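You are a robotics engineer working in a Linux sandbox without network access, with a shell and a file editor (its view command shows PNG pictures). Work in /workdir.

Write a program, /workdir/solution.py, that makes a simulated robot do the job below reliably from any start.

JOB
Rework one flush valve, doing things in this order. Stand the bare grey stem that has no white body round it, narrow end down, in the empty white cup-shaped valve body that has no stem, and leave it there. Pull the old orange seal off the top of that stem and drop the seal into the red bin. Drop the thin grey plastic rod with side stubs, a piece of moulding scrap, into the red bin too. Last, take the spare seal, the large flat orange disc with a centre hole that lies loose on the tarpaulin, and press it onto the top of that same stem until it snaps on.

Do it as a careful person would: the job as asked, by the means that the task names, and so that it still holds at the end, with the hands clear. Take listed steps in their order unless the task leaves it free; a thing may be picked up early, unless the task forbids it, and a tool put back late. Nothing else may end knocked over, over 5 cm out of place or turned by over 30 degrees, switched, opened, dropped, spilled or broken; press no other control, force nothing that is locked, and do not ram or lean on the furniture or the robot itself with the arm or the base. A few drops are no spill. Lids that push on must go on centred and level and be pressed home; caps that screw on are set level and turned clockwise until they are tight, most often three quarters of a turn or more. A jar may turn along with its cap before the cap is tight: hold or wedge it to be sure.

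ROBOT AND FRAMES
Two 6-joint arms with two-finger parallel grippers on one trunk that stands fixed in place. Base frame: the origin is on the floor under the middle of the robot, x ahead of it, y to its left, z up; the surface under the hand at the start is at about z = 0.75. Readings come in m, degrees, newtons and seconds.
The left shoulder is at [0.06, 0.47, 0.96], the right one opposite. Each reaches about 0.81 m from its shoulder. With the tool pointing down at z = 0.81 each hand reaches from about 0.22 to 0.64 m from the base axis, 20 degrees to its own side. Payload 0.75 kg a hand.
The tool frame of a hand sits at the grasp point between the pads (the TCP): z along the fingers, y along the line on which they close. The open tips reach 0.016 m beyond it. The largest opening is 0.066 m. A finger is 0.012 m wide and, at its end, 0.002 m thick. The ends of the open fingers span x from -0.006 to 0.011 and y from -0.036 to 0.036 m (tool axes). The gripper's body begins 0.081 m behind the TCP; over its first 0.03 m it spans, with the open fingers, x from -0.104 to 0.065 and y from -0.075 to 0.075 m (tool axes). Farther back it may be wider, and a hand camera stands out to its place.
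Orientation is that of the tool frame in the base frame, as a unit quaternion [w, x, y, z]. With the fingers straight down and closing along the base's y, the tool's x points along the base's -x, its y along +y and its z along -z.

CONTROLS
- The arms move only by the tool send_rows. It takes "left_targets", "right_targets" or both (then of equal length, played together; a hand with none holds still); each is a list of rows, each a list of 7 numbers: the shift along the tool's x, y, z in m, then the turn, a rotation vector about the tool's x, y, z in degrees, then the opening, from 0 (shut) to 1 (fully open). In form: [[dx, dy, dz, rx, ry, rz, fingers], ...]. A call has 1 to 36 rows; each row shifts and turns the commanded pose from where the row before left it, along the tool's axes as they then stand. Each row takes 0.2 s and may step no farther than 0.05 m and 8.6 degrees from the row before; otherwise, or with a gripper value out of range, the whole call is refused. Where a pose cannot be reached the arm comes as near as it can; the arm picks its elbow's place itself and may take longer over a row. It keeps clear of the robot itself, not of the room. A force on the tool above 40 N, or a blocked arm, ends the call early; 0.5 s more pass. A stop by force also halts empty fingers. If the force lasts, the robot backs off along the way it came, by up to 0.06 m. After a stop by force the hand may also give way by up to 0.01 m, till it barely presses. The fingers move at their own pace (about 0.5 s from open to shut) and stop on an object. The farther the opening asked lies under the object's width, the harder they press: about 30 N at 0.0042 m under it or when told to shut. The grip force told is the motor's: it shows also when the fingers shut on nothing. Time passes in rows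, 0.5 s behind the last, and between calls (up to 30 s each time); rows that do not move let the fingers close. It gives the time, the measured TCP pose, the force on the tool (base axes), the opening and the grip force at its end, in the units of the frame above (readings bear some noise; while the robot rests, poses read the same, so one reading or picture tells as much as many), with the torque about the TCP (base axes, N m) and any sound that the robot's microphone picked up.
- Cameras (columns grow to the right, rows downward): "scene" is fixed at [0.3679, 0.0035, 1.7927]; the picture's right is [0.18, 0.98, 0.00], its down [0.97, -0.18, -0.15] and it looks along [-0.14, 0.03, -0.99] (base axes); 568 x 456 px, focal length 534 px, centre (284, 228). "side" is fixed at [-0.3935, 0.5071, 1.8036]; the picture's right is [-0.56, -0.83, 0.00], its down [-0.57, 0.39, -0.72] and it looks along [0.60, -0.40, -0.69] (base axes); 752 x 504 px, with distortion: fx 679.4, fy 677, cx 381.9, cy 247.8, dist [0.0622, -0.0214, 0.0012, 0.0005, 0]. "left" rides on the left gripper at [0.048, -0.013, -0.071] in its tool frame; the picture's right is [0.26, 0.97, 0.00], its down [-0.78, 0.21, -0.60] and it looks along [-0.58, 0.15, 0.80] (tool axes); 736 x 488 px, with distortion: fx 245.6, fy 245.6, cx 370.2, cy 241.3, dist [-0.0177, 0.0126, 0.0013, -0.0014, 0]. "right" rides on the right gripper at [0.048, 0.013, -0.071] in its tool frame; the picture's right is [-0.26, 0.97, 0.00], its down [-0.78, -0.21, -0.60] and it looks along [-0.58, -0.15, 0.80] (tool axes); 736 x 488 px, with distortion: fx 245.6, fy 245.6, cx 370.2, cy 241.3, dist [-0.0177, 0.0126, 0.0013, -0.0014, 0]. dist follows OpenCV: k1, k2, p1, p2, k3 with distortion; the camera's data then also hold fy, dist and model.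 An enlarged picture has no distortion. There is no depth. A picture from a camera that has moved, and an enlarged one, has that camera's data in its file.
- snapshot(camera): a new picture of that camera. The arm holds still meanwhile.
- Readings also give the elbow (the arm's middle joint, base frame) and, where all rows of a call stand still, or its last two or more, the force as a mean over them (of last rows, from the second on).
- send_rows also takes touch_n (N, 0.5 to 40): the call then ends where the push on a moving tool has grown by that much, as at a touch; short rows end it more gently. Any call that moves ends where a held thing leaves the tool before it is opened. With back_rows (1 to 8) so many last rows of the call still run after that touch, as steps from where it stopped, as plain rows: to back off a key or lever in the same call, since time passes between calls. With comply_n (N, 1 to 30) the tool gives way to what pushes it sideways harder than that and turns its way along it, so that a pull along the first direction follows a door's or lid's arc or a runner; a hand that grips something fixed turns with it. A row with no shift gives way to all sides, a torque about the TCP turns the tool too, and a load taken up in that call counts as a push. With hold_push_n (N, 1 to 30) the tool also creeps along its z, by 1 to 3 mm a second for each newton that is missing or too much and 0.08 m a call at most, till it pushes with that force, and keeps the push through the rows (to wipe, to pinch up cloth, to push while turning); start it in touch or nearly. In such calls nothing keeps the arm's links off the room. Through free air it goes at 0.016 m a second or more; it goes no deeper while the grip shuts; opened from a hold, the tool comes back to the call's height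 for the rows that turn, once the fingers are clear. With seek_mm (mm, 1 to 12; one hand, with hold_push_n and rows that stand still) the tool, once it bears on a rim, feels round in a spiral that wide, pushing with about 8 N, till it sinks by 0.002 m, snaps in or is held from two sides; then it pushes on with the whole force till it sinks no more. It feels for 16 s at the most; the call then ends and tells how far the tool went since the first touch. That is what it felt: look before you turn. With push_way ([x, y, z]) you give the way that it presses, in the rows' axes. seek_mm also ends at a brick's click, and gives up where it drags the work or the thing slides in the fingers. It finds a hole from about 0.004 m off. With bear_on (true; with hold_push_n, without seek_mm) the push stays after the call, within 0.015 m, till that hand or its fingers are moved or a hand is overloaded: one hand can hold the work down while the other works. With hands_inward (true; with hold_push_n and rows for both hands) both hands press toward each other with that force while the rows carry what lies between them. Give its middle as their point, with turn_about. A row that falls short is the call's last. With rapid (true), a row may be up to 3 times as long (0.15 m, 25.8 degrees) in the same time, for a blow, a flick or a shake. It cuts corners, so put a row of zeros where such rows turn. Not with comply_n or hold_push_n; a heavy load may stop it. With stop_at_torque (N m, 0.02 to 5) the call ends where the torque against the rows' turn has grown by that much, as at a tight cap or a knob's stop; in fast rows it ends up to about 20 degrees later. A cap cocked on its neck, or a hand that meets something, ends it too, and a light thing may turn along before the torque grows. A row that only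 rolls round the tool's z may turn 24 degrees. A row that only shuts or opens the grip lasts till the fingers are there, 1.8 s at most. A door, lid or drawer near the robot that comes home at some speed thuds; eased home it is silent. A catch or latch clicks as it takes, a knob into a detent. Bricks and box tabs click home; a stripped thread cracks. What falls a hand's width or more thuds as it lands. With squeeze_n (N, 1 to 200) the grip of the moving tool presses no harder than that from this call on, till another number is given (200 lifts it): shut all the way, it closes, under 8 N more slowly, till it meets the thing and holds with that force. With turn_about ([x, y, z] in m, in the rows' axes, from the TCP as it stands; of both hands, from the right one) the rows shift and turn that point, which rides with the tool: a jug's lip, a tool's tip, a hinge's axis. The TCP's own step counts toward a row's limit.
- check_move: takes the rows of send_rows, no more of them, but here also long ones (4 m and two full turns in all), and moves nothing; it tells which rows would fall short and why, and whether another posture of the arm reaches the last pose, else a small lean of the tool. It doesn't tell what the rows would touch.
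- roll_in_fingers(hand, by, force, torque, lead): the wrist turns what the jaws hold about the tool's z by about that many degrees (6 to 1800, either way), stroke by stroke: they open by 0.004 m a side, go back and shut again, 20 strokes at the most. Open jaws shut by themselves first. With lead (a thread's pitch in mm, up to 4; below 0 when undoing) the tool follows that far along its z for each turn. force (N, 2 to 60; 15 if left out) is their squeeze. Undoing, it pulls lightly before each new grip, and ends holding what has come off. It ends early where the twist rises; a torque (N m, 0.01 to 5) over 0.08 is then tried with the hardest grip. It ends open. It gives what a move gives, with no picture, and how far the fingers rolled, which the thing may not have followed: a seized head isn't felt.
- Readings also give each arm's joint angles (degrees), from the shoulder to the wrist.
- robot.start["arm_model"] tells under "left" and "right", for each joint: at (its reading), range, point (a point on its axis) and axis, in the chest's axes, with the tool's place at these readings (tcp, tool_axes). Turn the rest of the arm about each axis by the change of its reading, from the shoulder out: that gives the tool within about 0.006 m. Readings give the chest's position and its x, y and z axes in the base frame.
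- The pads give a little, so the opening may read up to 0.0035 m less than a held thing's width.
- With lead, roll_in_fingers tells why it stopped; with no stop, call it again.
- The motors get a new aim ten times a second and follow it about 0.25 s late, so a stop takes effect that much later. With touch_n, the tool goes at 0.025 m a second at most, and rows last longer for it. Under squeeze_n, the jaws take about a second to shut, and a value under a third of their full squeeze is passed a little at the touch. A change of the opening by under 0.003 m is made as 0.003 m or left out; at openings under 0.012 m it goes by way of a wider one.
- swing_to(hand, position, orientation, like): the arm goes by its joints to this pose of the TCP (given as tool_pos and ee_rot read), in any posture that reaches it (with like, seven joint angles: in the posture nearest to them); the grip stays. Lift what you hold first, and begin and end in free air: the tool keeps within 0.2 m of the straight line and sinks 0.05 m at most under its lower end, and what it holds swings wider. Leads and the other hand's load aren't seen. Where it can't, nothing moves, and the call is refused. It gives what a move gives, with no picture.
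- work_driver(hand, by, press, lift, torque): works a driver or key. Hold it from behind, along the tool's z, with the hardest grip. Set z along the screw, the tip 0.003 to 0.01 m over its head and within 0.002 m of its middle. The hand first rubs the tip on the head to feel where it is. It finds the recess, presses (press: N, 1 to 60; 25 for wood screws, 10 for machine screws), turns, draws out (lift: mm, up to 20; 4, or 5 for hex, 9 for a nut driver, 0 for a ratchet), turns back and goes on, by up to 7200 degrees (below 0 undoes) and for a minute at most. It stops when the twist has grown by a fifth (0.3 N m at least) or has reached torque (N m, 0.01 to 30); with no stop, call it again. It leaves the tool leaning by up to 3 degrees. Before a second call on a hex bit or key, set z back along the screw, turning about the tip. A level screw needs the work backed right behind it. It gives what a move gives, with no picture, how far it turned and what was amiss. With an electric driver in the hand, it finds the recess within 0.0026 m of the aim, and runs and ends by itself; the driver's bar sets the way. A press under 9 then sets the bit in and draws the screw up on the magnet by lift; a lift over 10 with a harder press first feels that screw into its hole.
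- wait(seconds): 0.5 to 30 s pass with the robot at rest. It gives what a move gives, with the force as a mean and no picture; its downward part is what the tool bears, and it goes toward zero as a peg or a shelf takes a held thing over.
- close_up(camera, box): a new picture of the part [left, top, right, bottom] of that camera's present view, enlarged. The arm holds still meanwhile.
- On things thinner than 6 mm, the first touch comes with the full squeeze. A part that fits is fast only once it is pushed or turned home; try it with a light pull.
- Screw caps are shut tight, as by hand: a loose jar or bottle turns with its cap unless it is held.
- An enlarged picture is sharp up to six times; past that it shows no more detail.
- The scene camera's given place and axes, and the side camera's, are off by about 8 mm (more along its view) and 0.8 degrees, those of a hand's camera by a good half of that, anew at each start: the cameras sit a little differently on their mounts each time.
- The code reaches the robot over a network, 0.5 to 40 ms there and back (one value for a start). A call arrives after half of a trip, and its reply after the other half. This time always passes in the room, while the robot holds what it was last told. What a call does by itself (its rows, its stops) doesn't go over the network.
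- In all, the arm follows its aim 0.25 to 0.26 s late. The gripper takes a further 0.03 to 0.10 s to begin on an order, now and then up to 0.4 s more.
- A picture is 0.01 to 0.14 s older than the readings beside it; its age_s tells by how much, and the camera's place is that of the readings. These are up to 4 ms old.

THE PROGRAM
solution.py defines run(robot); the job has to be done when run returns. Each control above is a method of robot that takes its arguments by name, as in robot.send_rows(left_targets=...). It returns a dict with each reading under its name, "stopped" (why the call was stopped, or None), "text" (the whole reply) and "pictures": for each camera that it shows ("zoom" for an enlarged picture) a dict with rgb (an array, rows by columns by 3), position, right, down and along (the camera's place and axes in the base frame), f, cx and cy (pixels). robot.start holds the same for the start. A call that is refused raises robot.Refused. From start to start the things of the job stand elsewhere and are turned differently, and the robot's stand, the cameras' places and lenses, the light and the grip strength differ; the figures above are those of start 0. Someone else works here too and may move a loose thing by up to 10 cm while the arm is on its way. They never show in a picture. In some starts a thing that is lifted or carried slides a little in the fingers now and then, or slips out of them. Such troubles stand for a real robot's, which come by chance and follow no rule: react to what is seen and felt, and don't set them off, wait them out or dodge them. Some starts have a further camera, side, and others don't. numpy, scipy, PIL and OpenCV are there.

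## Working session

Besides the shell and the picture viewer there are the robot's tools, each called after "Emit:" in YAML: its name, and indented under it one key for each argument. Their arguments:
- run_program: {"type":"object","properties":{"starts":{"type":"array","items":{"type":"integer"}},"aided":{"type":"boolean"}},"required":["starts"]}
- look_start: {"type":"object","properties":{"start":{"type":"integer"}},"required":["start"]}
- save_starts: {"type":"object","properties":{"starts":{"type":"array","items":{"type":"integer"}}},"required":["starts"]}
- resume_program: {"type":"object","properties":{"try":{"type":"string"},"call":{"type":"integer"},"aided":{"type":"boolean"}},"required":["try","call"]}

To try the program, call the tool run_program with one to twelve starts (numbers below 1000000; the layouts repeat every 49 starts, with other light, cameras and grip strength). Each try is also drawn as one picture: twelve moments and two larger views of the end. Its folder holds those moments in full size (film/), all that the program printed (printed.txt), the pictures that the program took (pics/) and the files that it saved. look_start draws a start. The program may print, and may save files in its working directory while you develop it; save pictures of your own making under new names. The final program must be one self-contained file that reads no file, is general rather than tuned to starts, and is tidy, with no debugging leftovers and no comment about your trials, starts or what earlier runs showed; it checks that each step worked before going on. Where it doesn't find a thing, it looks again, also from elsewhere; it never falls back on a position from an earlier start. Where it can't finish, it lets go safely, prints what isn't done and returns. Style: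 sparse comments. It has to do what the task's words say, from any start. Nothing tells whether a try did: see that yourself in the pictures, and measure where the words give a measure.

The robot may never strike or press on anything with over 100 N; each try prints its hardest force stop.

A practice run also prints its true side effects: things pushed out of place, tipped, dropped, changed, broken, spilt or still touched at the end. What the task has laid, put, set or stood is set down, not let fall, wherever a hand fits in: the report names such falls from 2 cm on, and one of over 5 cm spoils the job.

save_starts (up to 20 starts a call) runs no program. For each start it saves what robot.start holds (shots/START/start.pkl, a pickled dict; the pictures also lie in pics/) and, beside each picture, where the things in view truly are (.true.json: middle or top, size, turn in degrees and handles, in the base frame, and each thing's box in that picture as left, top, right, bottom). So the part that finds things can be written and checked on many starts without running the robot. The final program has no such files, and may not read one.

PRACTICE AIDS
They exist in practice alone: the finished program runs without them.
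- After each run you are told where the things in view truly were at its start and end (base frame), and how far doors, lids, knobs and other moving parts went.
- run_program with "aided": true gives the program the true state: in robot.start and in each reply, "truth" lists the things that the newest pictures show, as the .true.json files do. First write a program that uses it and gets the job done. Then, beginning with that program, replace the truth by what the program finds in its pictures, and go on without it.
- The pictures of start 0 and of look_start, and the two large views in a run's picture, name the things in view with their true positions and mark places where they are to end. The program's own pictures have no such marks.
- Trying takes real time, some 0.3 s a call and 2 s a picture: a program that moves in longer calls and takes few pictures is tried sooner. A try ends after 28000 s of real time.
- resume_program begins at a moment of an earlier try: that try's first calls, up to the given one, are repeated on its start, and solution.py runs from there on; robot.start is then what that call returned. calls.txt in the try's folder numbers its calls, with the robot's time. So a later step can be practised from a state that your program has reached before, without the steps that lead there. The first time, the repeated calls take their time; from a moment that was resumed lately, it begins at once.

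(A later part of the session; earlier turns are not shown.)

```bash
cd /workdir && cat src/e_job.py
```

```text
# ---------------------------------------------------------------- the job

CARRY_HEIGHT = TABLE + 0.385
SEAL_OVER_RIM = SEAL.height - CUP.height
FLOAT_UNDER_SEAL = 0.056
PEG_OVER_FLANGE = SEAL.height - FLANGE.height + SEAL_THICKNESS / 2
RESTING_OVER_PEG = 0.0005 + SEAL_THICKNESS / 2
SHALLOW = 0.008
LOOKOUTS = ((0.36, 0.22), (0.28, 0.1), (0.46, 0.36), (0.22, 0.36), (0.3, 0.55))
TRIES = 12


class Job:
    """The steps. Each can be begun again from wherever a trouble has left things."""

    def __init__(self, robot):
        self.link = Link(robot)
        self.left, self.right = Hand(self.link, "left"), Hand(self.link, "right")
        self.cameras = [name for name in ("scene", "side") if name in robot.start["pictures"]]
        self.seen, self.taken, self.troubles = {}, set(), 0
        self.valve = self.home = self.sighting = None
        self.load = self.held = self.grasp = None
        self.fell = self.snapped = False

    @property
    def crown(self):
        """The round part that the stem has on top."""
        return FLANGE if "old seal" in self.taken and not self.snapped else SEAL

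    @property
    def over_rim(self):
        return (self.crown.height - CUP.height) * UP

    # -- getting about

    def rise(self, hand, height=CLEAR_HEIGHT):
        """Go up to a clear height, drawing the arm in where it is too stretched for that."""
        if hand.place[2] < height - 0.02:
            place = hand.place * FLAT + height * UP
            while hand.stretch(place, hand.axes) > STRETCH:
                place = place - 0.01 * bearing(hand.heading(place))
            hand.move(place + 0.01 * UP)

    def point_down(self, hand):
        """Bring a wrist that is bent past straight back to its usual posture."""
        if hand.past_straight:
            heading = hand.heading(hand.place)
            hand.move(hand.aim + max(0, 1.0 - hand.place[2]) * UP)
            hand.swing(hand.shoulder * FLAT + 0.42 * bearing(heading) + 1.1 * UP, tool(heading, 30))

    def park(self, hand):
        heading = -0.15 * np.sign(hand.shoulder[1])
        place = hand.shoulder * FLAT + 0.25 * bearing(heading) + (CARRY_HEIGHT + 0.01) * UP
        if norm(hand.aim - place) > 0.001:
            self.rise(hand)
            axes = self.carrying_axes(heading) if hand is self.left and self.load == "stem" else tool(heading, 5)
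            hand.move(place, axes, step=0.04)

    def pitch_for(self, point, least=10, axis=UP):
        hand = self.left
        for pitch in range(least, 55, 5):
            axes = tilt_to(axis) @ tool(hand.heading(point), pitch)
            if max(hand.stretch(point + 0.02 * UP - back * axes[:, 2], axes) for back in (0, 0.07)) < STRETCH:
                break
        return pitch

    def enter(self, height):
        hand, grasp = self.left, self.grasp
        self.rise(hand)
        hand.move(grasp.entry + 0.01 * UP, grasp.axes)
        low = grasp.place + 0.03 * UP
        share = np.clip((height - 0.03) / (grasp.entry[2] - low[2]), 0, 1)
        hand.track(low + share * (grasp.entry - low), grasp.axes, np.clip(1.5 * grasp.clearance, 0.02, 0.04), 0.005)

    def leave(self):
        hand, grasp = self.left, self.grasp
        hand.ease()
        hand.track(hand.place + 0.03 * UP, grasp.axes, 0.008, 0.01)
        hand.track(grasp.entry, grasp.axes, np.clip(1.5 * grasp.clearance, 0.02, 0.04), 0.015)

    # -- finding things

    def find(self, name, view):
        if name == "bin":
            return find_bin(view)
        if name in ("stem", "bare stem", "cup"):
            area = BENCH if self.valve is None else around(self.valve, 0.17)
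            return first(find_round(view, {"stem": SEAL, "bare stem": FLANGE, "cup": CUP}[name], area))
        fallen = name in self.taken
        area = WIDE_BENCH if fallen else BENCH
        if name == "sprue":
            things, radius = [rod for rod in find_rods(view, area) if rod.rank > 0.4], 0.012
        else:
            things, radius = find_round(view, SPARE, area), 0.035
            if fallen and painted_share(view, "orange", self.valve + SEAL_OVER_RIM * UP, 0.012) > 0.4:
                return SimpleNamespace(centre=self.valve + SEAL_OVER_RIM * UP, binned=False, clutter=())
        stem, room = self.find("bare stem", view), Room(self.seen["bin"], self.valve)
        for thing in things:
            thing.stem, thing.red = stem, painted_share(view, "red", thing.centre, radius)
            thing.binned = thing.red > 0.7 or room.off_bin(thing.centre) < -0.02
            thing.clutter = clutter_round(view, thing.centre) if fallen or name == "spare" else ()
        binned = [thing for thing in things if thing.binned and fallen and name != "spare"]
        loose = [thing for thing in things if not thing.binned and (name != "sprue" or thing.red < 0.25)]
        if name != "sprue" and "spare" in self.seen:
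            loose.sort(key=lambda disc: norm(disc.centre - self.seen["spare"].centre))
        return first(binned + (loose[1:] if name == "old seal" else loose))

    def views(self, roam):
        """Views of the bench; after repeated troubles the later viewpoints come first."""
        hand, points = self.left, list(self.cameras)
        if roam and not self.load:
            points += [np.array([x, y, 1.17]) for x, y in LOOKOUTS]
        skip = max(0, self.troubles - 1) % len(points) if roam else 0
        for point in points[skip:] + points[:skip]:
            if isinstance(point, str):
                self.park(hand)
                yield View(self.link.snapshot(point))
            else:
                self.rise(hand)
                hand.move(point, tool(hand.heading(point), 12), step=0.04)
                yield hand.look()

    def glance(self, *names, roam=False):
        """The named things as the fixed cameras show them (None if not); roaming adds the hand's."""
        things = dict.fromkeys(names)
        for view in self.views(roam):
            for name in names:
                things[name] = things[name] or self.find(name, view)
                if things[name]:
                    self.seen[name] = things[name]
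            if all(things.values()):
                break
        return list(things.values())

    def survey(self, *names):
        return [need(thing, f"the {name} can't be found")
                for name, thing in zip(names, self.glance(*names, roam=True))]

    def hover(self, part, guess, axes=None, **how):
        """Look for the stem's top from just above it."""
        hand = self.left
        axes = tool(hand.heading(guess), self.pitch_for(guess, 5)) if axes is None else axes
        self.rise(hand)
        hand.move(guess - 0.07 * axes[:, 2] + (0.02 + SEAL.height - part.height) * UP, axes)
        return hand.locate(part, guess, 0.045, **how)

    def seated(self):
        """The stem's top, if the stem is seen to stand at full depth in the cup."""
        top = self.hover(self.crown, self.valve + self.over_rim)
        if not top:
            top = self.hover(self.crown, self.survey("stem" if self.crown is SEAL else "bare stem")[0].centre)
        rim = top and self.left.locate(CUP, top.centre - self.over_rim, 0.012, 0.3, tilt="known")
        if rim and norm(top.centre - self.over_rim - rim.centre) < 0.02:
            self.valve = top.centre - self.over_rim
            return top
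        return None

    def valve_top(self):
        return need(self.seated(), "the stem does not stand in the cup").centre

    # -- holding by a rim

    def note_held(self, part, centre, axis=UP):
        hand = self.left
        self.held = SimpleNamespace(part=part, offset=hand.axes.T @ (centre - hand.place), axis=hand.axes.T @ axis)

    def look_at_held(self, span=0.012):
        """Look at the rim in the left hand and note how it lies in the fingers."""
        hand, held = self.left, self.held
        found = hand.locate(held.part, hand.place + hand.axes @ held.offset, span, 0.45, hand.axes @ held.axis, "free")
        if found:
            self.note_held(held.part, found.centre, found.axis)
        return found

    def held_seal(self, span=0.012):
        need(self.left.holding and self.left.gap > 0.045, "the seal has left the fingers")
        return need(self.look_at_held(span), "the seal does not lie right in the fingers")

    def level_pose(self, centre, axes):
        """The tool pose, nearest to these axes, that holds the seal level at this centre."""
        axes = tilt_to(axes @ self.held.axis).T @ axes
        return centre - axes @ self.held.offset, axes

    def carrying_axes(self, heading):
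        return self.level_pose(UP, tool(heading, degrees_between(self.held.axis, -UP)))[1]

    def grip_top(self, part, guess, axes, shallow=0.0, **how):
        """Take the standing stem by the rim of its seal or flange, that much nearer to the fingertips."""
        hand = self.left
        hand.opening = 1
        found = need(self.hover(part, guess, axes, **how), "the stem is not where it was")
        for back, slack in ((0.05, 0.002), (0.027, 0.0012)):
            hand.track(found.centre - axes @ (PAD + [0, 0, back]), axes, 0.015, slack)
            found = need(hand.locate(part, found.centre, 0.012, **how), "the stem has moved")
        hand.track(found.centre - axes @ (PAD + [0, 0, shallow]), axes, 0.006, 0.001 + 0.001 * UP)
        hand.fingers(0)
        self.note_held(part, found.centre, how.get("axis", UP))
        self.grasp = SimpleNamespace(place=hand.place, axes=axes, entry=hand.place + 0.05 * UP, clearance=0)
        need(0.05 < hand.gap < 0.061, "the stem is not in the fingers")
        return found.centre

    def let_go_top(self):
        """Open and draw back with the rim kept midway between the fingers, as a pad could catch and lift it."""
        hand = self.left
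        hand.ease()
        self.load = None
        hand.fingers(1)
        axes, floor = hand.axes, np.inf
        rim = hand.place + axes @ self.held.offset
        for _ in range(12):
            found = hand.locate(self.held.part, rim, 0.012, 0.35, tilt="known")
            if not found:
                break
            rim, floor = found.centre, min(floor, found.centre[2])
            _, aside, depth = axes.T @ (rim - hand.place)
            lifted = rim[2] - floor
            if depth > 0.012 and lifted < 0.002:
                break
            advance = lifted + 0.002 if lifted > 0.002 else -0.008 * (abs(aside) < 0.0012)
            hand.track(hand.place + axes @ [0, aside, advance], axes, 0.005, 0.0008 + 0.001 * UP)
        hand.track(hand.place - 0.025 * axes[:, 2] + 0.01 * UP, axes, 0.008, 0.006)

    # -- the stem

    def stand_stem(self):
        if not self.load:
            if self.valve is not None and self.seated():
                return
            self.lift_stem()
        self.left.lean = self.sighting.lean
        self.insert(self.sighting.rim + self.cup_shift())
        self.valve_top()

    def lift_stem(self):
        hand = self.left
        stem, cup = (thing.centre for thing in self.survey("stem", "cup"))
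        heading = hand.heading(stem)
        for pitch in range(self.pitch_for(stem + 0.015 * bearing(heading)), 60, 5):
            lifted = stem * FLAT + CARRY_HEIGHT * UP
            while hand.stretch(lifted, tool(heading, pitch)) > STRETCH:
                lifted = lifted - 0.01 * bearing(heading)
            passes = off_segment(cup, stem, lifted) > min(0.085, norm((cup - stem) * FLAT) - 0.005)
            if passes and hand.stretch(cup * FLAT + CARRY_HEIGHT * UP, tool(hand.heading(cup), pitch)) < STRETCH:
                break
        self.sight_cup(cup, pitch)
        self.grip_top(SEAL, stem, tool(heading, pitch))
        self.load = "stem"
        self.grasp.entry = lifted
        hand.move(hand.place + 0.035 * UP, step=0.01)
        hand.move(lifted)

    def sight_cup(self, guess, pitch):
        """Find the cup's rim with the empty hand, since the stem will hide it from that camera."""
        hand, cup = self.left, first(self.glance("cup"))
        axes = tool(hand.heading(guess), pitch)
        corners = guess + box_points((-0.045, 0.045), (-0.045, 0.045), (-0.11, 0))
        for back in np.arange(0, 0.25, 0.02):
            place = guess * FLAT + CLEAR_HEIGHT * UP - back * bearing(hand.heading(guess))
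            view = hand.view(hand.picture, place, axes)
            if view.inside(view.project(corners)).all():
                break
        hand.move(place, axes)
        rim = need(hand.locate(CUP, guess, 0.05), "the cup is not where it was").centre
        hand.track(place + (rim - guess) * FLAT, axes, 0.03, 0.006)
        rim = need(hand.locate(CUP, rim, 0.012), "the cup has moved").centre
        self.sighting = SimpleNamespace(cup=cup, rim=rim, lean=hand.lean)
        need(norm(self.cup_shift()) < 0.005, "the cup has moved")

    def cup_shift(self):
        """How far the fixed cameras show the cup to have moved since the hand looked at it."""
        if not self.sighting.cup:
            return np.zeros(3)
        return need(first(self.glance("cup")), "the cup can't be found").centre - self.sighting.cup.centre

    def insert(self, rim):
        hand = self.left
        axes, seat = self.carrying_axes(hand.heading(rim)), rim + self.over_rim
        hand.move(seat * FLAT + CARRY_HEIGHT * UP, axes)
        gripped = self.held.axis
        self.held_seal()
        if degrees_between(gripped, self.held.axis) < 3:
            self.held.axis = gripped
        place, axes = self.level_pose(seat, axes)
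        hand.track(place + 0.14 * UP, axes, 0.015, 0.0015 + 0.005 * UP)
        hand.track(place + 0.04 * UP, axes, 0.015, 0.0015 + 0.005 * UP)
        self.settle(seat, axes)

    def settle(self, top, axes, came=np.zeros(3)):
        """Let the held stem down into the hole in the cup's floor; where it misses, lift it and aim anew.

        A cup that has tipped against the stem is righted by going back the way that it came."""
        hand, aside = self.left, np.zeros(3)
        for k in range(10):
            hand.bear_down(top + aside - axes @ self.held.offset, axes, 6)
            held = self.look_at_held()
            proud = (hand.place + hand.axes @ self.held.offset - top)[2]
            if proud < (0.006 if held else 0.002) and not (held and degrees_between(held.axis, UP) > 5):
                self.valve = top - self.over_rim
                return self.let_go_top()
            hand.ease()
            hand.track(hand.place + 0.012 * UP, axes, 0.006, 0.003)
            self.look_at_held()
            rim = hand.locate(CUP, top - self.over_rim, 0.02, 0.25, tilt="known")
            if rim and abs(rim.centre + self.over_rim - top)[2] < 0.006:
                top = rim.centre * FLAT + top[2] * UP
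            else:
                top = top - 0.02 * came
            aside = 0.003 * np.sqrt(k) * bearing(2.4 * k)
            place, axes = self.level_pose(top + aside + 0.022 * UP, axes)
            hand.track(place, axes, 0.005, 0.001 + 0.002 * UP)
        raise Trouble("the stem does not go home in the cup")
< truncated lines 314-439 >
...           self.survey("bin")
        if not self.load:
            piece, = self.survey(name)
            if piece.binned:
                return
            take(name, piece)
        self.drop_in_bin()
        piece = self.find(name, first(self.views(roam=False)))
        need(not piece or piece.binned, f"the {name} has missed the bin")

    def bin_seal(self):
        self.scrap("old seal", self.take_seal)

    def bin_sprue(self):
        self.scrap("sprue", self.take_sprue)

    # -- flat things

    def pinch(self, name, centre):
        hand = self.left
        hand.fingers(0)
        self.grasp.place = hand.place
        self.note_held(SEAL, centre)
        need(hand.holding, f"the {name} is not in the fingers")
        self.load = name
        self.taken.add(name)

    def let_go_flat(self):
        self.left.ease(0)
        self.load = None
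        self.left.fingers(self.grasp.gap / FULL_GAP)
        self.leave()

    def locate_sprue(self, rod, span):
        for found in find_rods(self.left.zoom(rod.centre, 0.06 + span), around(rod.centre, 0.06 + span), 0.04):
            found.axis = found.axis * np.sign(found.axis @ rod.axis)
            unseen = max(0, SPRUE_LENGTH - found.length) / 2
            found.centre += found.axis * np.clip((rod.centre - found.centre) @ found.axis, -unseen, unseen)
            if norm(found.centre - rod.centre) < span and degrees_between(found.axis, rod.axis) < 10:
                return found
        raise Trouble("the sprue is not where it was")

    def take_sprue(self, name, guess):
        hand = self.left
        place = guess.centre * FLAT + CLEAR_HEIGHT * UP
        while hand.stretch(place, tool(hand.heading(place), 0)) > STRETCH:
            place = place - 0.01 * bearing(hand.heading(place))
        hand.move(place, tool(hand.heading(place), 0))
        rod = self.locate_sprue(guess, 0.06)
        shift = rod.centre - guess.centre
        room = Room(self.seen["bin"], guess.stem.centre if guess.stem else self.valve - shift, guess.clutter, shift)
        self.grasp = grasp = room.choose(hand, rod_grasps(hand, rod, room))
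        need(grasp.clearance > 0, "there is no room to take the sprue")
        hand.opening = grasp.gap / FULL_GAP
        self.enter(0.08)
        for height, span in ((0.035, 0.025), (0.018, 0.012)):
            rod = self.locate_sprue(rod, span)
            place = rod.centre + grasp.from_rod
            hand.track(place + height * UP, grasp.axes, 0.012, 0.0015 + 0.003 * UP)
        hand.touch_down(place, grasp.axes)
        if grasp.rake is not None:
            hand.track(hand.place + grasp.rake, grasp.axes, 0.005, 0.005)
            self.leave()
            raise Trouble("the sprue had to be raked into the open first")
        self.pinch(name, rod.centre)
        self.leave()

    def take_seal(self, name, disc):
        """Take a loose seal from the table, or from the stem's top if it has fallen there."""
        hand, centre = self.left, disc.centre
        if centre[2] > TABLE + CUP.height:
            disc = need(self.hover(SEAL, centre, tilt="free"), f"the {name} is not where it was")
            axes = tilt_to(disc.axis) @ tool(hand.heading(centre), self.pitch_for(centre, axis=disc.axis))
            self.grip_top(SEAL, disc.centre, axes, SHALLOW, axis=disc.axis, tilt="free")
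            self.load = name
            self.taken.add(name)
            self.leave()
            return
        shift = (self.valve - disc.stem.centre) * FLAT if disc.stem else np.zeros(3)
        if norm(shift) > 0.035:
            self.valve, shift = self.valve - shift, np.zeros(3)
        room, centre = Room(self.seen["bin"], self.valve - shift, disc.clutter, shift), centre + shift
        above = self.valve + (SEAL_OVER_RIM + 0.1) * UP
        least = next((pitch for pitch in range(-5, 25, 5) if hand.reaches(above, tool(hand.heading(above), pitch))), 25)
        upright = range(least, max(least, 0) + 11, 5)
        self.grasp = room.choose(hand, disc_grasps(hand, centre, upright))
        if self.grasp.clearance < 0.012:
            centre = self.draw_out(name, centre, room, max(least, 0))
            self.grasp = room.choose(hand, disc_grasps(hand, centre, upright))
        self.pinch_seal(name, centre)
        self.leave()

    def pinch_seal(self, name, centre):
        hand, grasp = self.left, self.grasp
        need(grasp.clearance > 0, f"there is no room to take the {name}")
        hand.opening = 1
        self.enter(0.12)
        for height, span, slack in ((0.06, 0.045, 0.003), (0.03, 0.015, 0.002), (0.016, 0.01, 0.001)):
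            centre = need(hand.locate(SPARE, centre, span), f"the {name} is not where it was").centre
            place = centre - SPARE.height * UP + grasp.offset
            hand.track(place + height * UP, grasp.axes, 0.012, slack + 0.003 * UP)
        hand.touch_down(place, grasp.axes)
        self.pinch(name, centre)

    def draw_out(self, name, centre, room, pitch):
        """A leaning hand holds a seal by the fingers' corners only, so it just brings it low into the open."""
        hand = self.left
        self.grasp = grasp = room.choose(hand, disc_grasps(hand, centre, range(-45, 51, 5)))
        if grasp.clearance < 0.012 and norm((centre - self.valve) * FLAT) < 0.13:
            top = self.valve_top()
            self.slide_valve(top, top + out_of_the_way(room, hand, centre))
            raise Trouble(f"the valve had to be slid away from the {name} first")
        shift = into_the_open(room, hand, grasp, centre, pitch)
        self.pinch_seal(name, centre)
        hand.track(grasp.place + 0.008 * UP, grasp.axes, slack=0.003)
        hand.track(grasp.place + 0.008 * UP + shift, grasp.axes, 0.008, 0.004)
        grasp.entry = room.way_in(hand, grasp.place + shift + 0.03 * UP, grasp.axes, grasp.gap)[1]
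        grasp.place = grasp.place + shift
        hand.bear_down(grasp.place, grasp.axes, 4)
        need(hand.holding, f"the {name} has left the fingers")
        self.let_go_flat()
        return centre + shift

    # -- the spare seal

    def vantage(self, flange, height, share):
        """The nearest pose at this height from which that share of the flange shows past seal and fingers."""
        hand = self.left
        place, axes = self.level_pose(flange + height * UP, tool(hand.heading(flange), 0))
        view, fingers = hand.view(hand.picture, place, axes), finger_points(hand.gap)
        clear = np.pad(np.ones(view.size[::-1] - 12, "f4"), 6)
        shapes = [fingers[side * fingers[:, 1] > 0] @ axes.T + place for side in (-1, 1)]
        for shape in (*shapes, flange + height * UP + circle(0.03, 24)):
            cv2.fillConvexPoly(clear, cv2.convexHull(view.project(shape).astype("i4")), 0)

        def cost(shift):
            shown = sample(clear, view.project(flange - shift + circle(0.026 + height / 10, 48))).mean()
            return norm(shift) + max(0, share - shown) + 5 * max(0, hand.stretch(place + shift, axes) - STRETCH)

        shifts = [far * bearing(k * np.pi / 18) for far in np.arange(0.02, 0.15, 0.005) for k in range(36)]
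        return place + min(shifts, key=cost), axes

    def approach_peg(self):
        """Look at the bare stem past the held seal, from nearer each time."""
        hand, flange = self.left, self.valve + self.over_rim
        self.rise(hand, CLEAR_HEIGHT + 0.02)
        self.held_seal()
        hand.move(*self.vantage(flange, 0.095, 0.9))
        flange = need(hand.locate(FLANGE, flange, 0.04, 0.5), "the stem is not where it was").centre
        self.held_seal()
        for height, share in ((0.05, 0.85), (0.042, 0.62)):
            hand.track(*self.vantage(flange, height, share), 0.02, 0.003)
            found = share > 0.8 and hand.locate(FLANGE, flange, 0.012, 0.65)
            found = found or hand.locate(FLANGE, flange, 0.012, 0.55 * share, tilt="known")
            need(found or share < 0.8, "the stem has moved")
            flange = found.centre if found else flange
        self.valve = flange - self.over_rim
        return flange + PEG_OVER_FLANGE * UP

    def look_through(self, peg, shift, axes, slack):
        """The peg as seen through the hole of the seal, which is held this far from resting on it."""
        self.left.track(*self.level_pose(peg + RESTING_OVER_PEG * UP + shift, axes), 0.012, slack + 0.0006 * UP)
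        return find_peg(self.held_seal(0.003), peg[2])

    def sight_peg(self, peg, axes):
        """Bring the far edge of the peg's collar into the hole, till two sightings agree."""
        ray = self.level_pose(peg, axes)[1] @ (self.held.offset - self.left.mount.place)
        past, search = max(0.001, 0.0085 + 0.012 * norm(ray * FLAT) / ray[2]), 0
        for k in range(7):
            found = self.look_through(peg, (past + search) * unit(ray * FLAT) + 0.006 * UP, axes, 0.001)
            if found and norm(found.centre - peg) < 0.002:
                return found.centre
            peg, search = (found.centre, 0) if found else (peg, 0.005 * (-1) ** k)
        raise Trouble("the peg is not seen under the seal")

    def press_on(self, peg):
        """Land the seal till it sinks onto the peg, then press; False if it is upside down."""
        hand = self.left
        axes, drift, refusals = tool(hand.heading(peg), 0), np.zeros(3), 0
        for _ in range(20):
            peg = self.sight_peg(peg, axes)
            found = self.look_through(peg, 0.004 * UP - drift, axes, 0.0006)
            peg = found.centre if found and norm(found.centre - peg) < 0.002 else peg
            free = hand.bear_down(*self.level_pose(peg - drift + RESTING_OVER_PEG * UP, axes), 6, until="snap")
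            seal = self.held_seal(0.003)
            if has_sunk(seal):
                hand.push(free + 27 + 3 * refusals, "snap")
            else:
                peg = peg * FLAT + (seal.centre[2] - RESTING_OVER_PEG) * UP
                drift = np.clip(drift + 0.4 * off_peg(seal, peg[2]), -0.0015, 0.0015)
            hand.ease()
            if "snap" in self.link.heard:
                return True
            refusals += has_sunk(seal) and has_sunk(self.held_seal(0.003))
            if refusals > (0 if self.fell else 3):
                return False
        raise Trouble("the spare seal does not snap on")

    def turn_over(self):
        """Take the seal off the peg with the hand leaning back, stand it on edge and lay it over."""
        hand, top = self.left, self.valve + SEAL_OVER_RIM * UP
        self.let_go_top()
        for swivel in np.radians(range(0, 121, 15)):
            axes = tool(hand.heading(top) + swivel, -35)
            if hand.reaches(top + 0.025 * UP - 0.07 * axes[:, 2], axes):
                break
        self.grip_top(SEAL, top, axes, SHALLOW)
        self.load = "spare"
        self.leave()
        room = Room(self.seen["bin"], top, self.seen["spare"].clutter)
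        self.grasp = grasp = room.choose(hand, disc_grasps(hand, top + 0.15 * bearing(0.5), [48]))
        need(grasp.clearance > 0, "there is no room to turn the spare seal over")
        self.enter(0.06)
        hand.bear_down(grasp.place + 0.02 * UP, grasp.axes, 5)
        arc = [SEAL_RADIUS * (np.cos(a) * bearing(grasp.heading) + np.sin(a) * UP)
               for a in np.radians(np.minimum(range(83, 171, 5), 155))]
        self.load, edge = None, hand.place - arc[0] - 0.001 * UP
        for centre in arc:
            hand.nudge((edge + centre - hand.place) * (FLAT if hand.force[2] > 18 else 1), grasp.axes)
        self.let_go_flat()

    def fit_spare(self):
        if not self.snapped:
            if self.load:
                self.fell = self.fell or not self.look_at_held()
                self.put_back()
            self.take_seal("spare", *self.survey("spare"))
            peg = self.approach_peg()
            self.link.heard = ""
            try:
                if not self.press_on(peg):
                    self.turn_over()
                    raise Trouble("the spare seal was upside down")
            finally:
                if "snap" in self.link.heard:
                    self.snapped, self.load = True, None
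            self.let_go_top()
        self.slide_home()

    # -- beginning, troubles and the end

    def prepare(self):
        for hand in (self.right, self.left):
            hand.calibrate()
            self.park(hand)
            if hand.mount.fit < 0.8:
                hand.calibrate()

    def recover(self):
        """Get both hands clear. What the left one carries stays in it, but a stem goes back into its cup."""
        hand = self.left
        if not hand.holding or (self.load != "sprue" and hand.gap < 0.045):
            self.fell, self.load = self.fell or self.load == "spare", None
        hand.ease()
        self.point_down(hand)
        if hand.holding and not self.load and hand.place[2] > TABLE + CUP.height:
            self.let_go_top()
        if self.load == "stem":
            hand.track(hand.place * FLAT + CARRY_HEIGHT * UP, hand.axes, 0.015, 0.02)
        elif hand.place[2] < TABLE + SEAL.height:
            if not self.load and hand.holding:
                hand.fingers(1)
            if hand.place[2] < TABLE + FLANGE.height - 0.02 and norm((hand.place - self.grasp.place) * FLAT) < 0.17:
                self.leave()
            else:
                hand.track(hand.place + 0.05 * UP, hand.axes, 0.01, 0.01)
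        self.rise(hand)
        if not self.load:
            hand.fingers(1)
        self.withdraw_right()
        if self.load == "stem" and self.valve is not None:
            self.stand_stem()

    def put_back(self):
        self.enter(0.03)
        self.left.bear_down(self.grasp.place, self.grasp.axes, 4)
        if self.grasp.place[2] > TABLE + CUP.height:
            self.let_go_top()
        else:
            self.let_go_flat()

    def finish(self):
        if self.load:
            self.put_back()
        self.park(self.left)

    def attempt(self, step, troubled=False):
        for self.troubles in range(TRIES):
            try:
                if troubled or self.troubles:
                    self.recover()
                step()
                return True
            except (Trouble, ValueError, cv2.error) as trouble:
                print(f"Trouble: {trouble}.")
        return False


def run(robot):
    job = Job(robot)
    steps = [("getting ready", job.prepare),
             ("standing the stem in its body", job.stand_stem),
             ("pulling the old seal off", job.pull_seal),
             ("dropping the old seal into the bin", job.bin_seal),
             ("sliding the valve back to its place", job.slide_home),
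             ("dropping the sprue into the bin", job.bin_sprue),
             ("pressing the spare seal on", job.fit_spare)]
    while steps and job.attempt(steps[0][1]):
        steps.pop(0)
    left_over = [name for name, _ in steps]
    if not job.attempt(job.finish, troubled=bool(steps)):
        left_over.append("taking the hands away")
    print("Not done: " + "; ".join(left_over) + "." if left_over else "Done.")
```

```bash
cd /workdir && sed -n 312,442p src/e_job.py
```

```text
            hand.track(place, axes, 0.005, 0.001 + 0.002 * UP)
        raise Trouble("the stem does not go home in the cup")

    # -- the old seal

    def slide_valve(self, top, spot):
        """Lead the cup along the table by its stem, gripped along the way so that it can't swing."""
        hand, way = self.left, unit((spot - top) * FLAT)
        self.home = top if self.home is None else self.home

        def awkwardness(swivel, pitch):
            axes = tool(hand.heading((top + spot) / 2) + np.radians(swivel), pitch)
            stretch = max(hand.stretch(end + 0.02 * UP - back * axes[:, 2], axes)
                          for end, back in ((top, 0.07), (top, 0), (spot, 0.03), (spot, 0)))
            across = norm(np.cross(axes[:, 1], way))
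            return 50 * max(0, stretch - STRETCH) + across ** 2 + abs(pitch - 10) / 100 + abs(swivel) / 500, axes

        axes = min((awkwardness(*pose) for pose in product(range(-90, 91, 10), range(0, 50, 5))),
                   key=lambda option: option[0])[1]
        top = self.grip_top(self.crown, top, axes, SHALLOW)
        self.load, shift = "stem", (spot - top) * FLAT
        # It is eased up only while moving: an aim wound up at rest would jerk it out of the cup's hole.
        for place in np.linspace(hand.place, hand.place + shift, int(norm(shift) / 0.005) + 2)[1:]:
            hand.nudge(place + 0.0015 * UP - hand.place, axes)
        self.settle(top + shift, axes, way)
        return self.valve_top()

    def hold_float(self, top):
        hand = self.right
        heading = hand.heading(top)

        def pose(back):
            axes = tool(hand.heading(top), 82)
            return (top - FLOAT_UNDER_SEAL * UP - axes @ PAD
                    - back * (bearing(hand.heading(top)) - 0.3 * UP)), axes

        hand.move(top - 0.3 * bearing(heading) + 0.1 * UP, tool(heading, 35), step=0.04)
        hand.swing(*pose(0.15))
        hand.move(*pose(0.11))
        for back, span in ((0.1, 0.08), (0.075, 0.035), (0.05, 0.02), (0.038, 0.012)):
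            found = need(hand.locate(SEAL_FROM_BELOW, top, span, 0.35), "the right hand can't see the stem")
            need(abs((found.centre - top) @ hand.axes[:, 2]) < 0.004 + span / 2, "the stem is not where it was")
            top = found.centre
            hand.track(*pose(back), 0.012, 0.0015 + 0.006 * UP)
        hand.track(*pose(0.004), 0.007, 0.002 + 0.006 * UP)
        hand.fingers(0)
        need(0.047 < hand.gap < 0.056, "the right hand has missed the float")

    def withdraw_right(self):
        hand = self.right
        if hand.past_straight:
            back = -bearing(hand.heading(hand.place))
            hand.ease()
            hand.fingers(1)
            height = hand.place[2]
            for _ in range(6):
                hand.nudge(0.01 * back + np.clip(height + 0.004 - hand.place[2], 0, 0.012) * UP)
            hand.move(hand.aim + 0.07 * back + 0.06 * UP)
            self.point_down(hand)
        self.park(hand)

    def pull_seal(self):
        """The right hand holds the stem down while the left one pulls."""
        if "old seal" in self.taken:
            return
        left, right = self.left, self.right
        reject_bin, = self.survey("bin")
        spare, rod = self.glance("spare", "sprue")
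        loose = [(spare.centre, 0.03)] if spare else []
        loose += [(rod.centre + s * rod.axis, 0.005) for s in np.linspace(-0.05, 0.05, 5)] if rod else []
        top = self.valve_top()
        spot = work_spot(Room(reject_bin, top), left, right, loose)
        if norm(spot - top) > 0.015:
            top = self.slide_valve(top, spot)
        self.hold_float(top)
        self.grip_top(SEAL, top, tool(left.heading(top), self.pitch_for(top)))
        self.link.heard, seal_start, float_start = "", left.place[2], right.place[2]
        try:
            right.nudge(-0.03 * UP)
            for _ in range(40):
                if "pop" in self.link.heard or left.place[2] - seal_start > 0.008:
                    break
                left.nudge(0.003 * UP)
                if right.place[2] > float_start + 0.001 and norm(right.force) < 34:
                    right.nudge(-0.006 * UP)
        finally:
            if "pop" in self.link.heard:
                self.load = "old seal"
                self.taken.add(self.load)
        need(self.load, "the old seal does not come off")
        left.track(left.place + 0.03 * UP, left.axes, 0.01, 0.01)
        self.rise(left, CLEAR_HEIGHT + 0.03)
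        self.withdraw_right()

    def slide_home(self):
        top = self.valve_top()
        if self.home is not None and norm((top - self.home) * FLAT) > 0.018:
            top = self.slide_valve(top, self.home * FLAT + top[2] * UP)
            need(norm((top - self.home) * FLAT) < 0.03, "the valve is not back in its place")

    # -- the bin

    def drop_in_bin(self):
        """Let go as low as the gripper's body can stay above the rim."""
        hand, reject_bin = self.left, self.seen["bin"]
        towards = unit((hand.shoulder - reject_bin.centre) * FLAT)
        target = reject_bin.centre + 0.035 * towards + BIN_SIZE[2] * UP
        over_rim = 0.06 if self.load == "sprue" else 0.028
        for pitch in range(25, 60, 5):
            axes = tool(hand.heading(target), pitch)
            place = target - axes @ self.held.offset * FLAT + (over_rim - (HAND_BODY @ axes[2]).min()) * UP
            if hand.stretch(place, axes) < STRETCH:
                break
        entry = place * FLAT + (CLEAR_HEIGHT + 0.02) * UP
        while hand.stretch(entry, axes) > STRETCH:
            entry = entry + 0.01 * towards
        self.rise(hand, CLEAR_HEIGHT + 0.02)
        hand.move(entry, axes)
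        hand.move(place + 0.008 * UP)
        need(not bin_has_moved(View(self.link.snapshot("scene")), reject_bin), "the bin has moved")
        need(hand.holding, "the fingers are empty")
        self.load = None
        hand.fingers(1)
        hand.move(entry + 0.02 * UP)

    def scrap(self, name, take):
        if self.troubles or not self.load:
            self.survey("bin")
        if not self.load:
            piece, = self.survey(name)
            if piece.binned:
```

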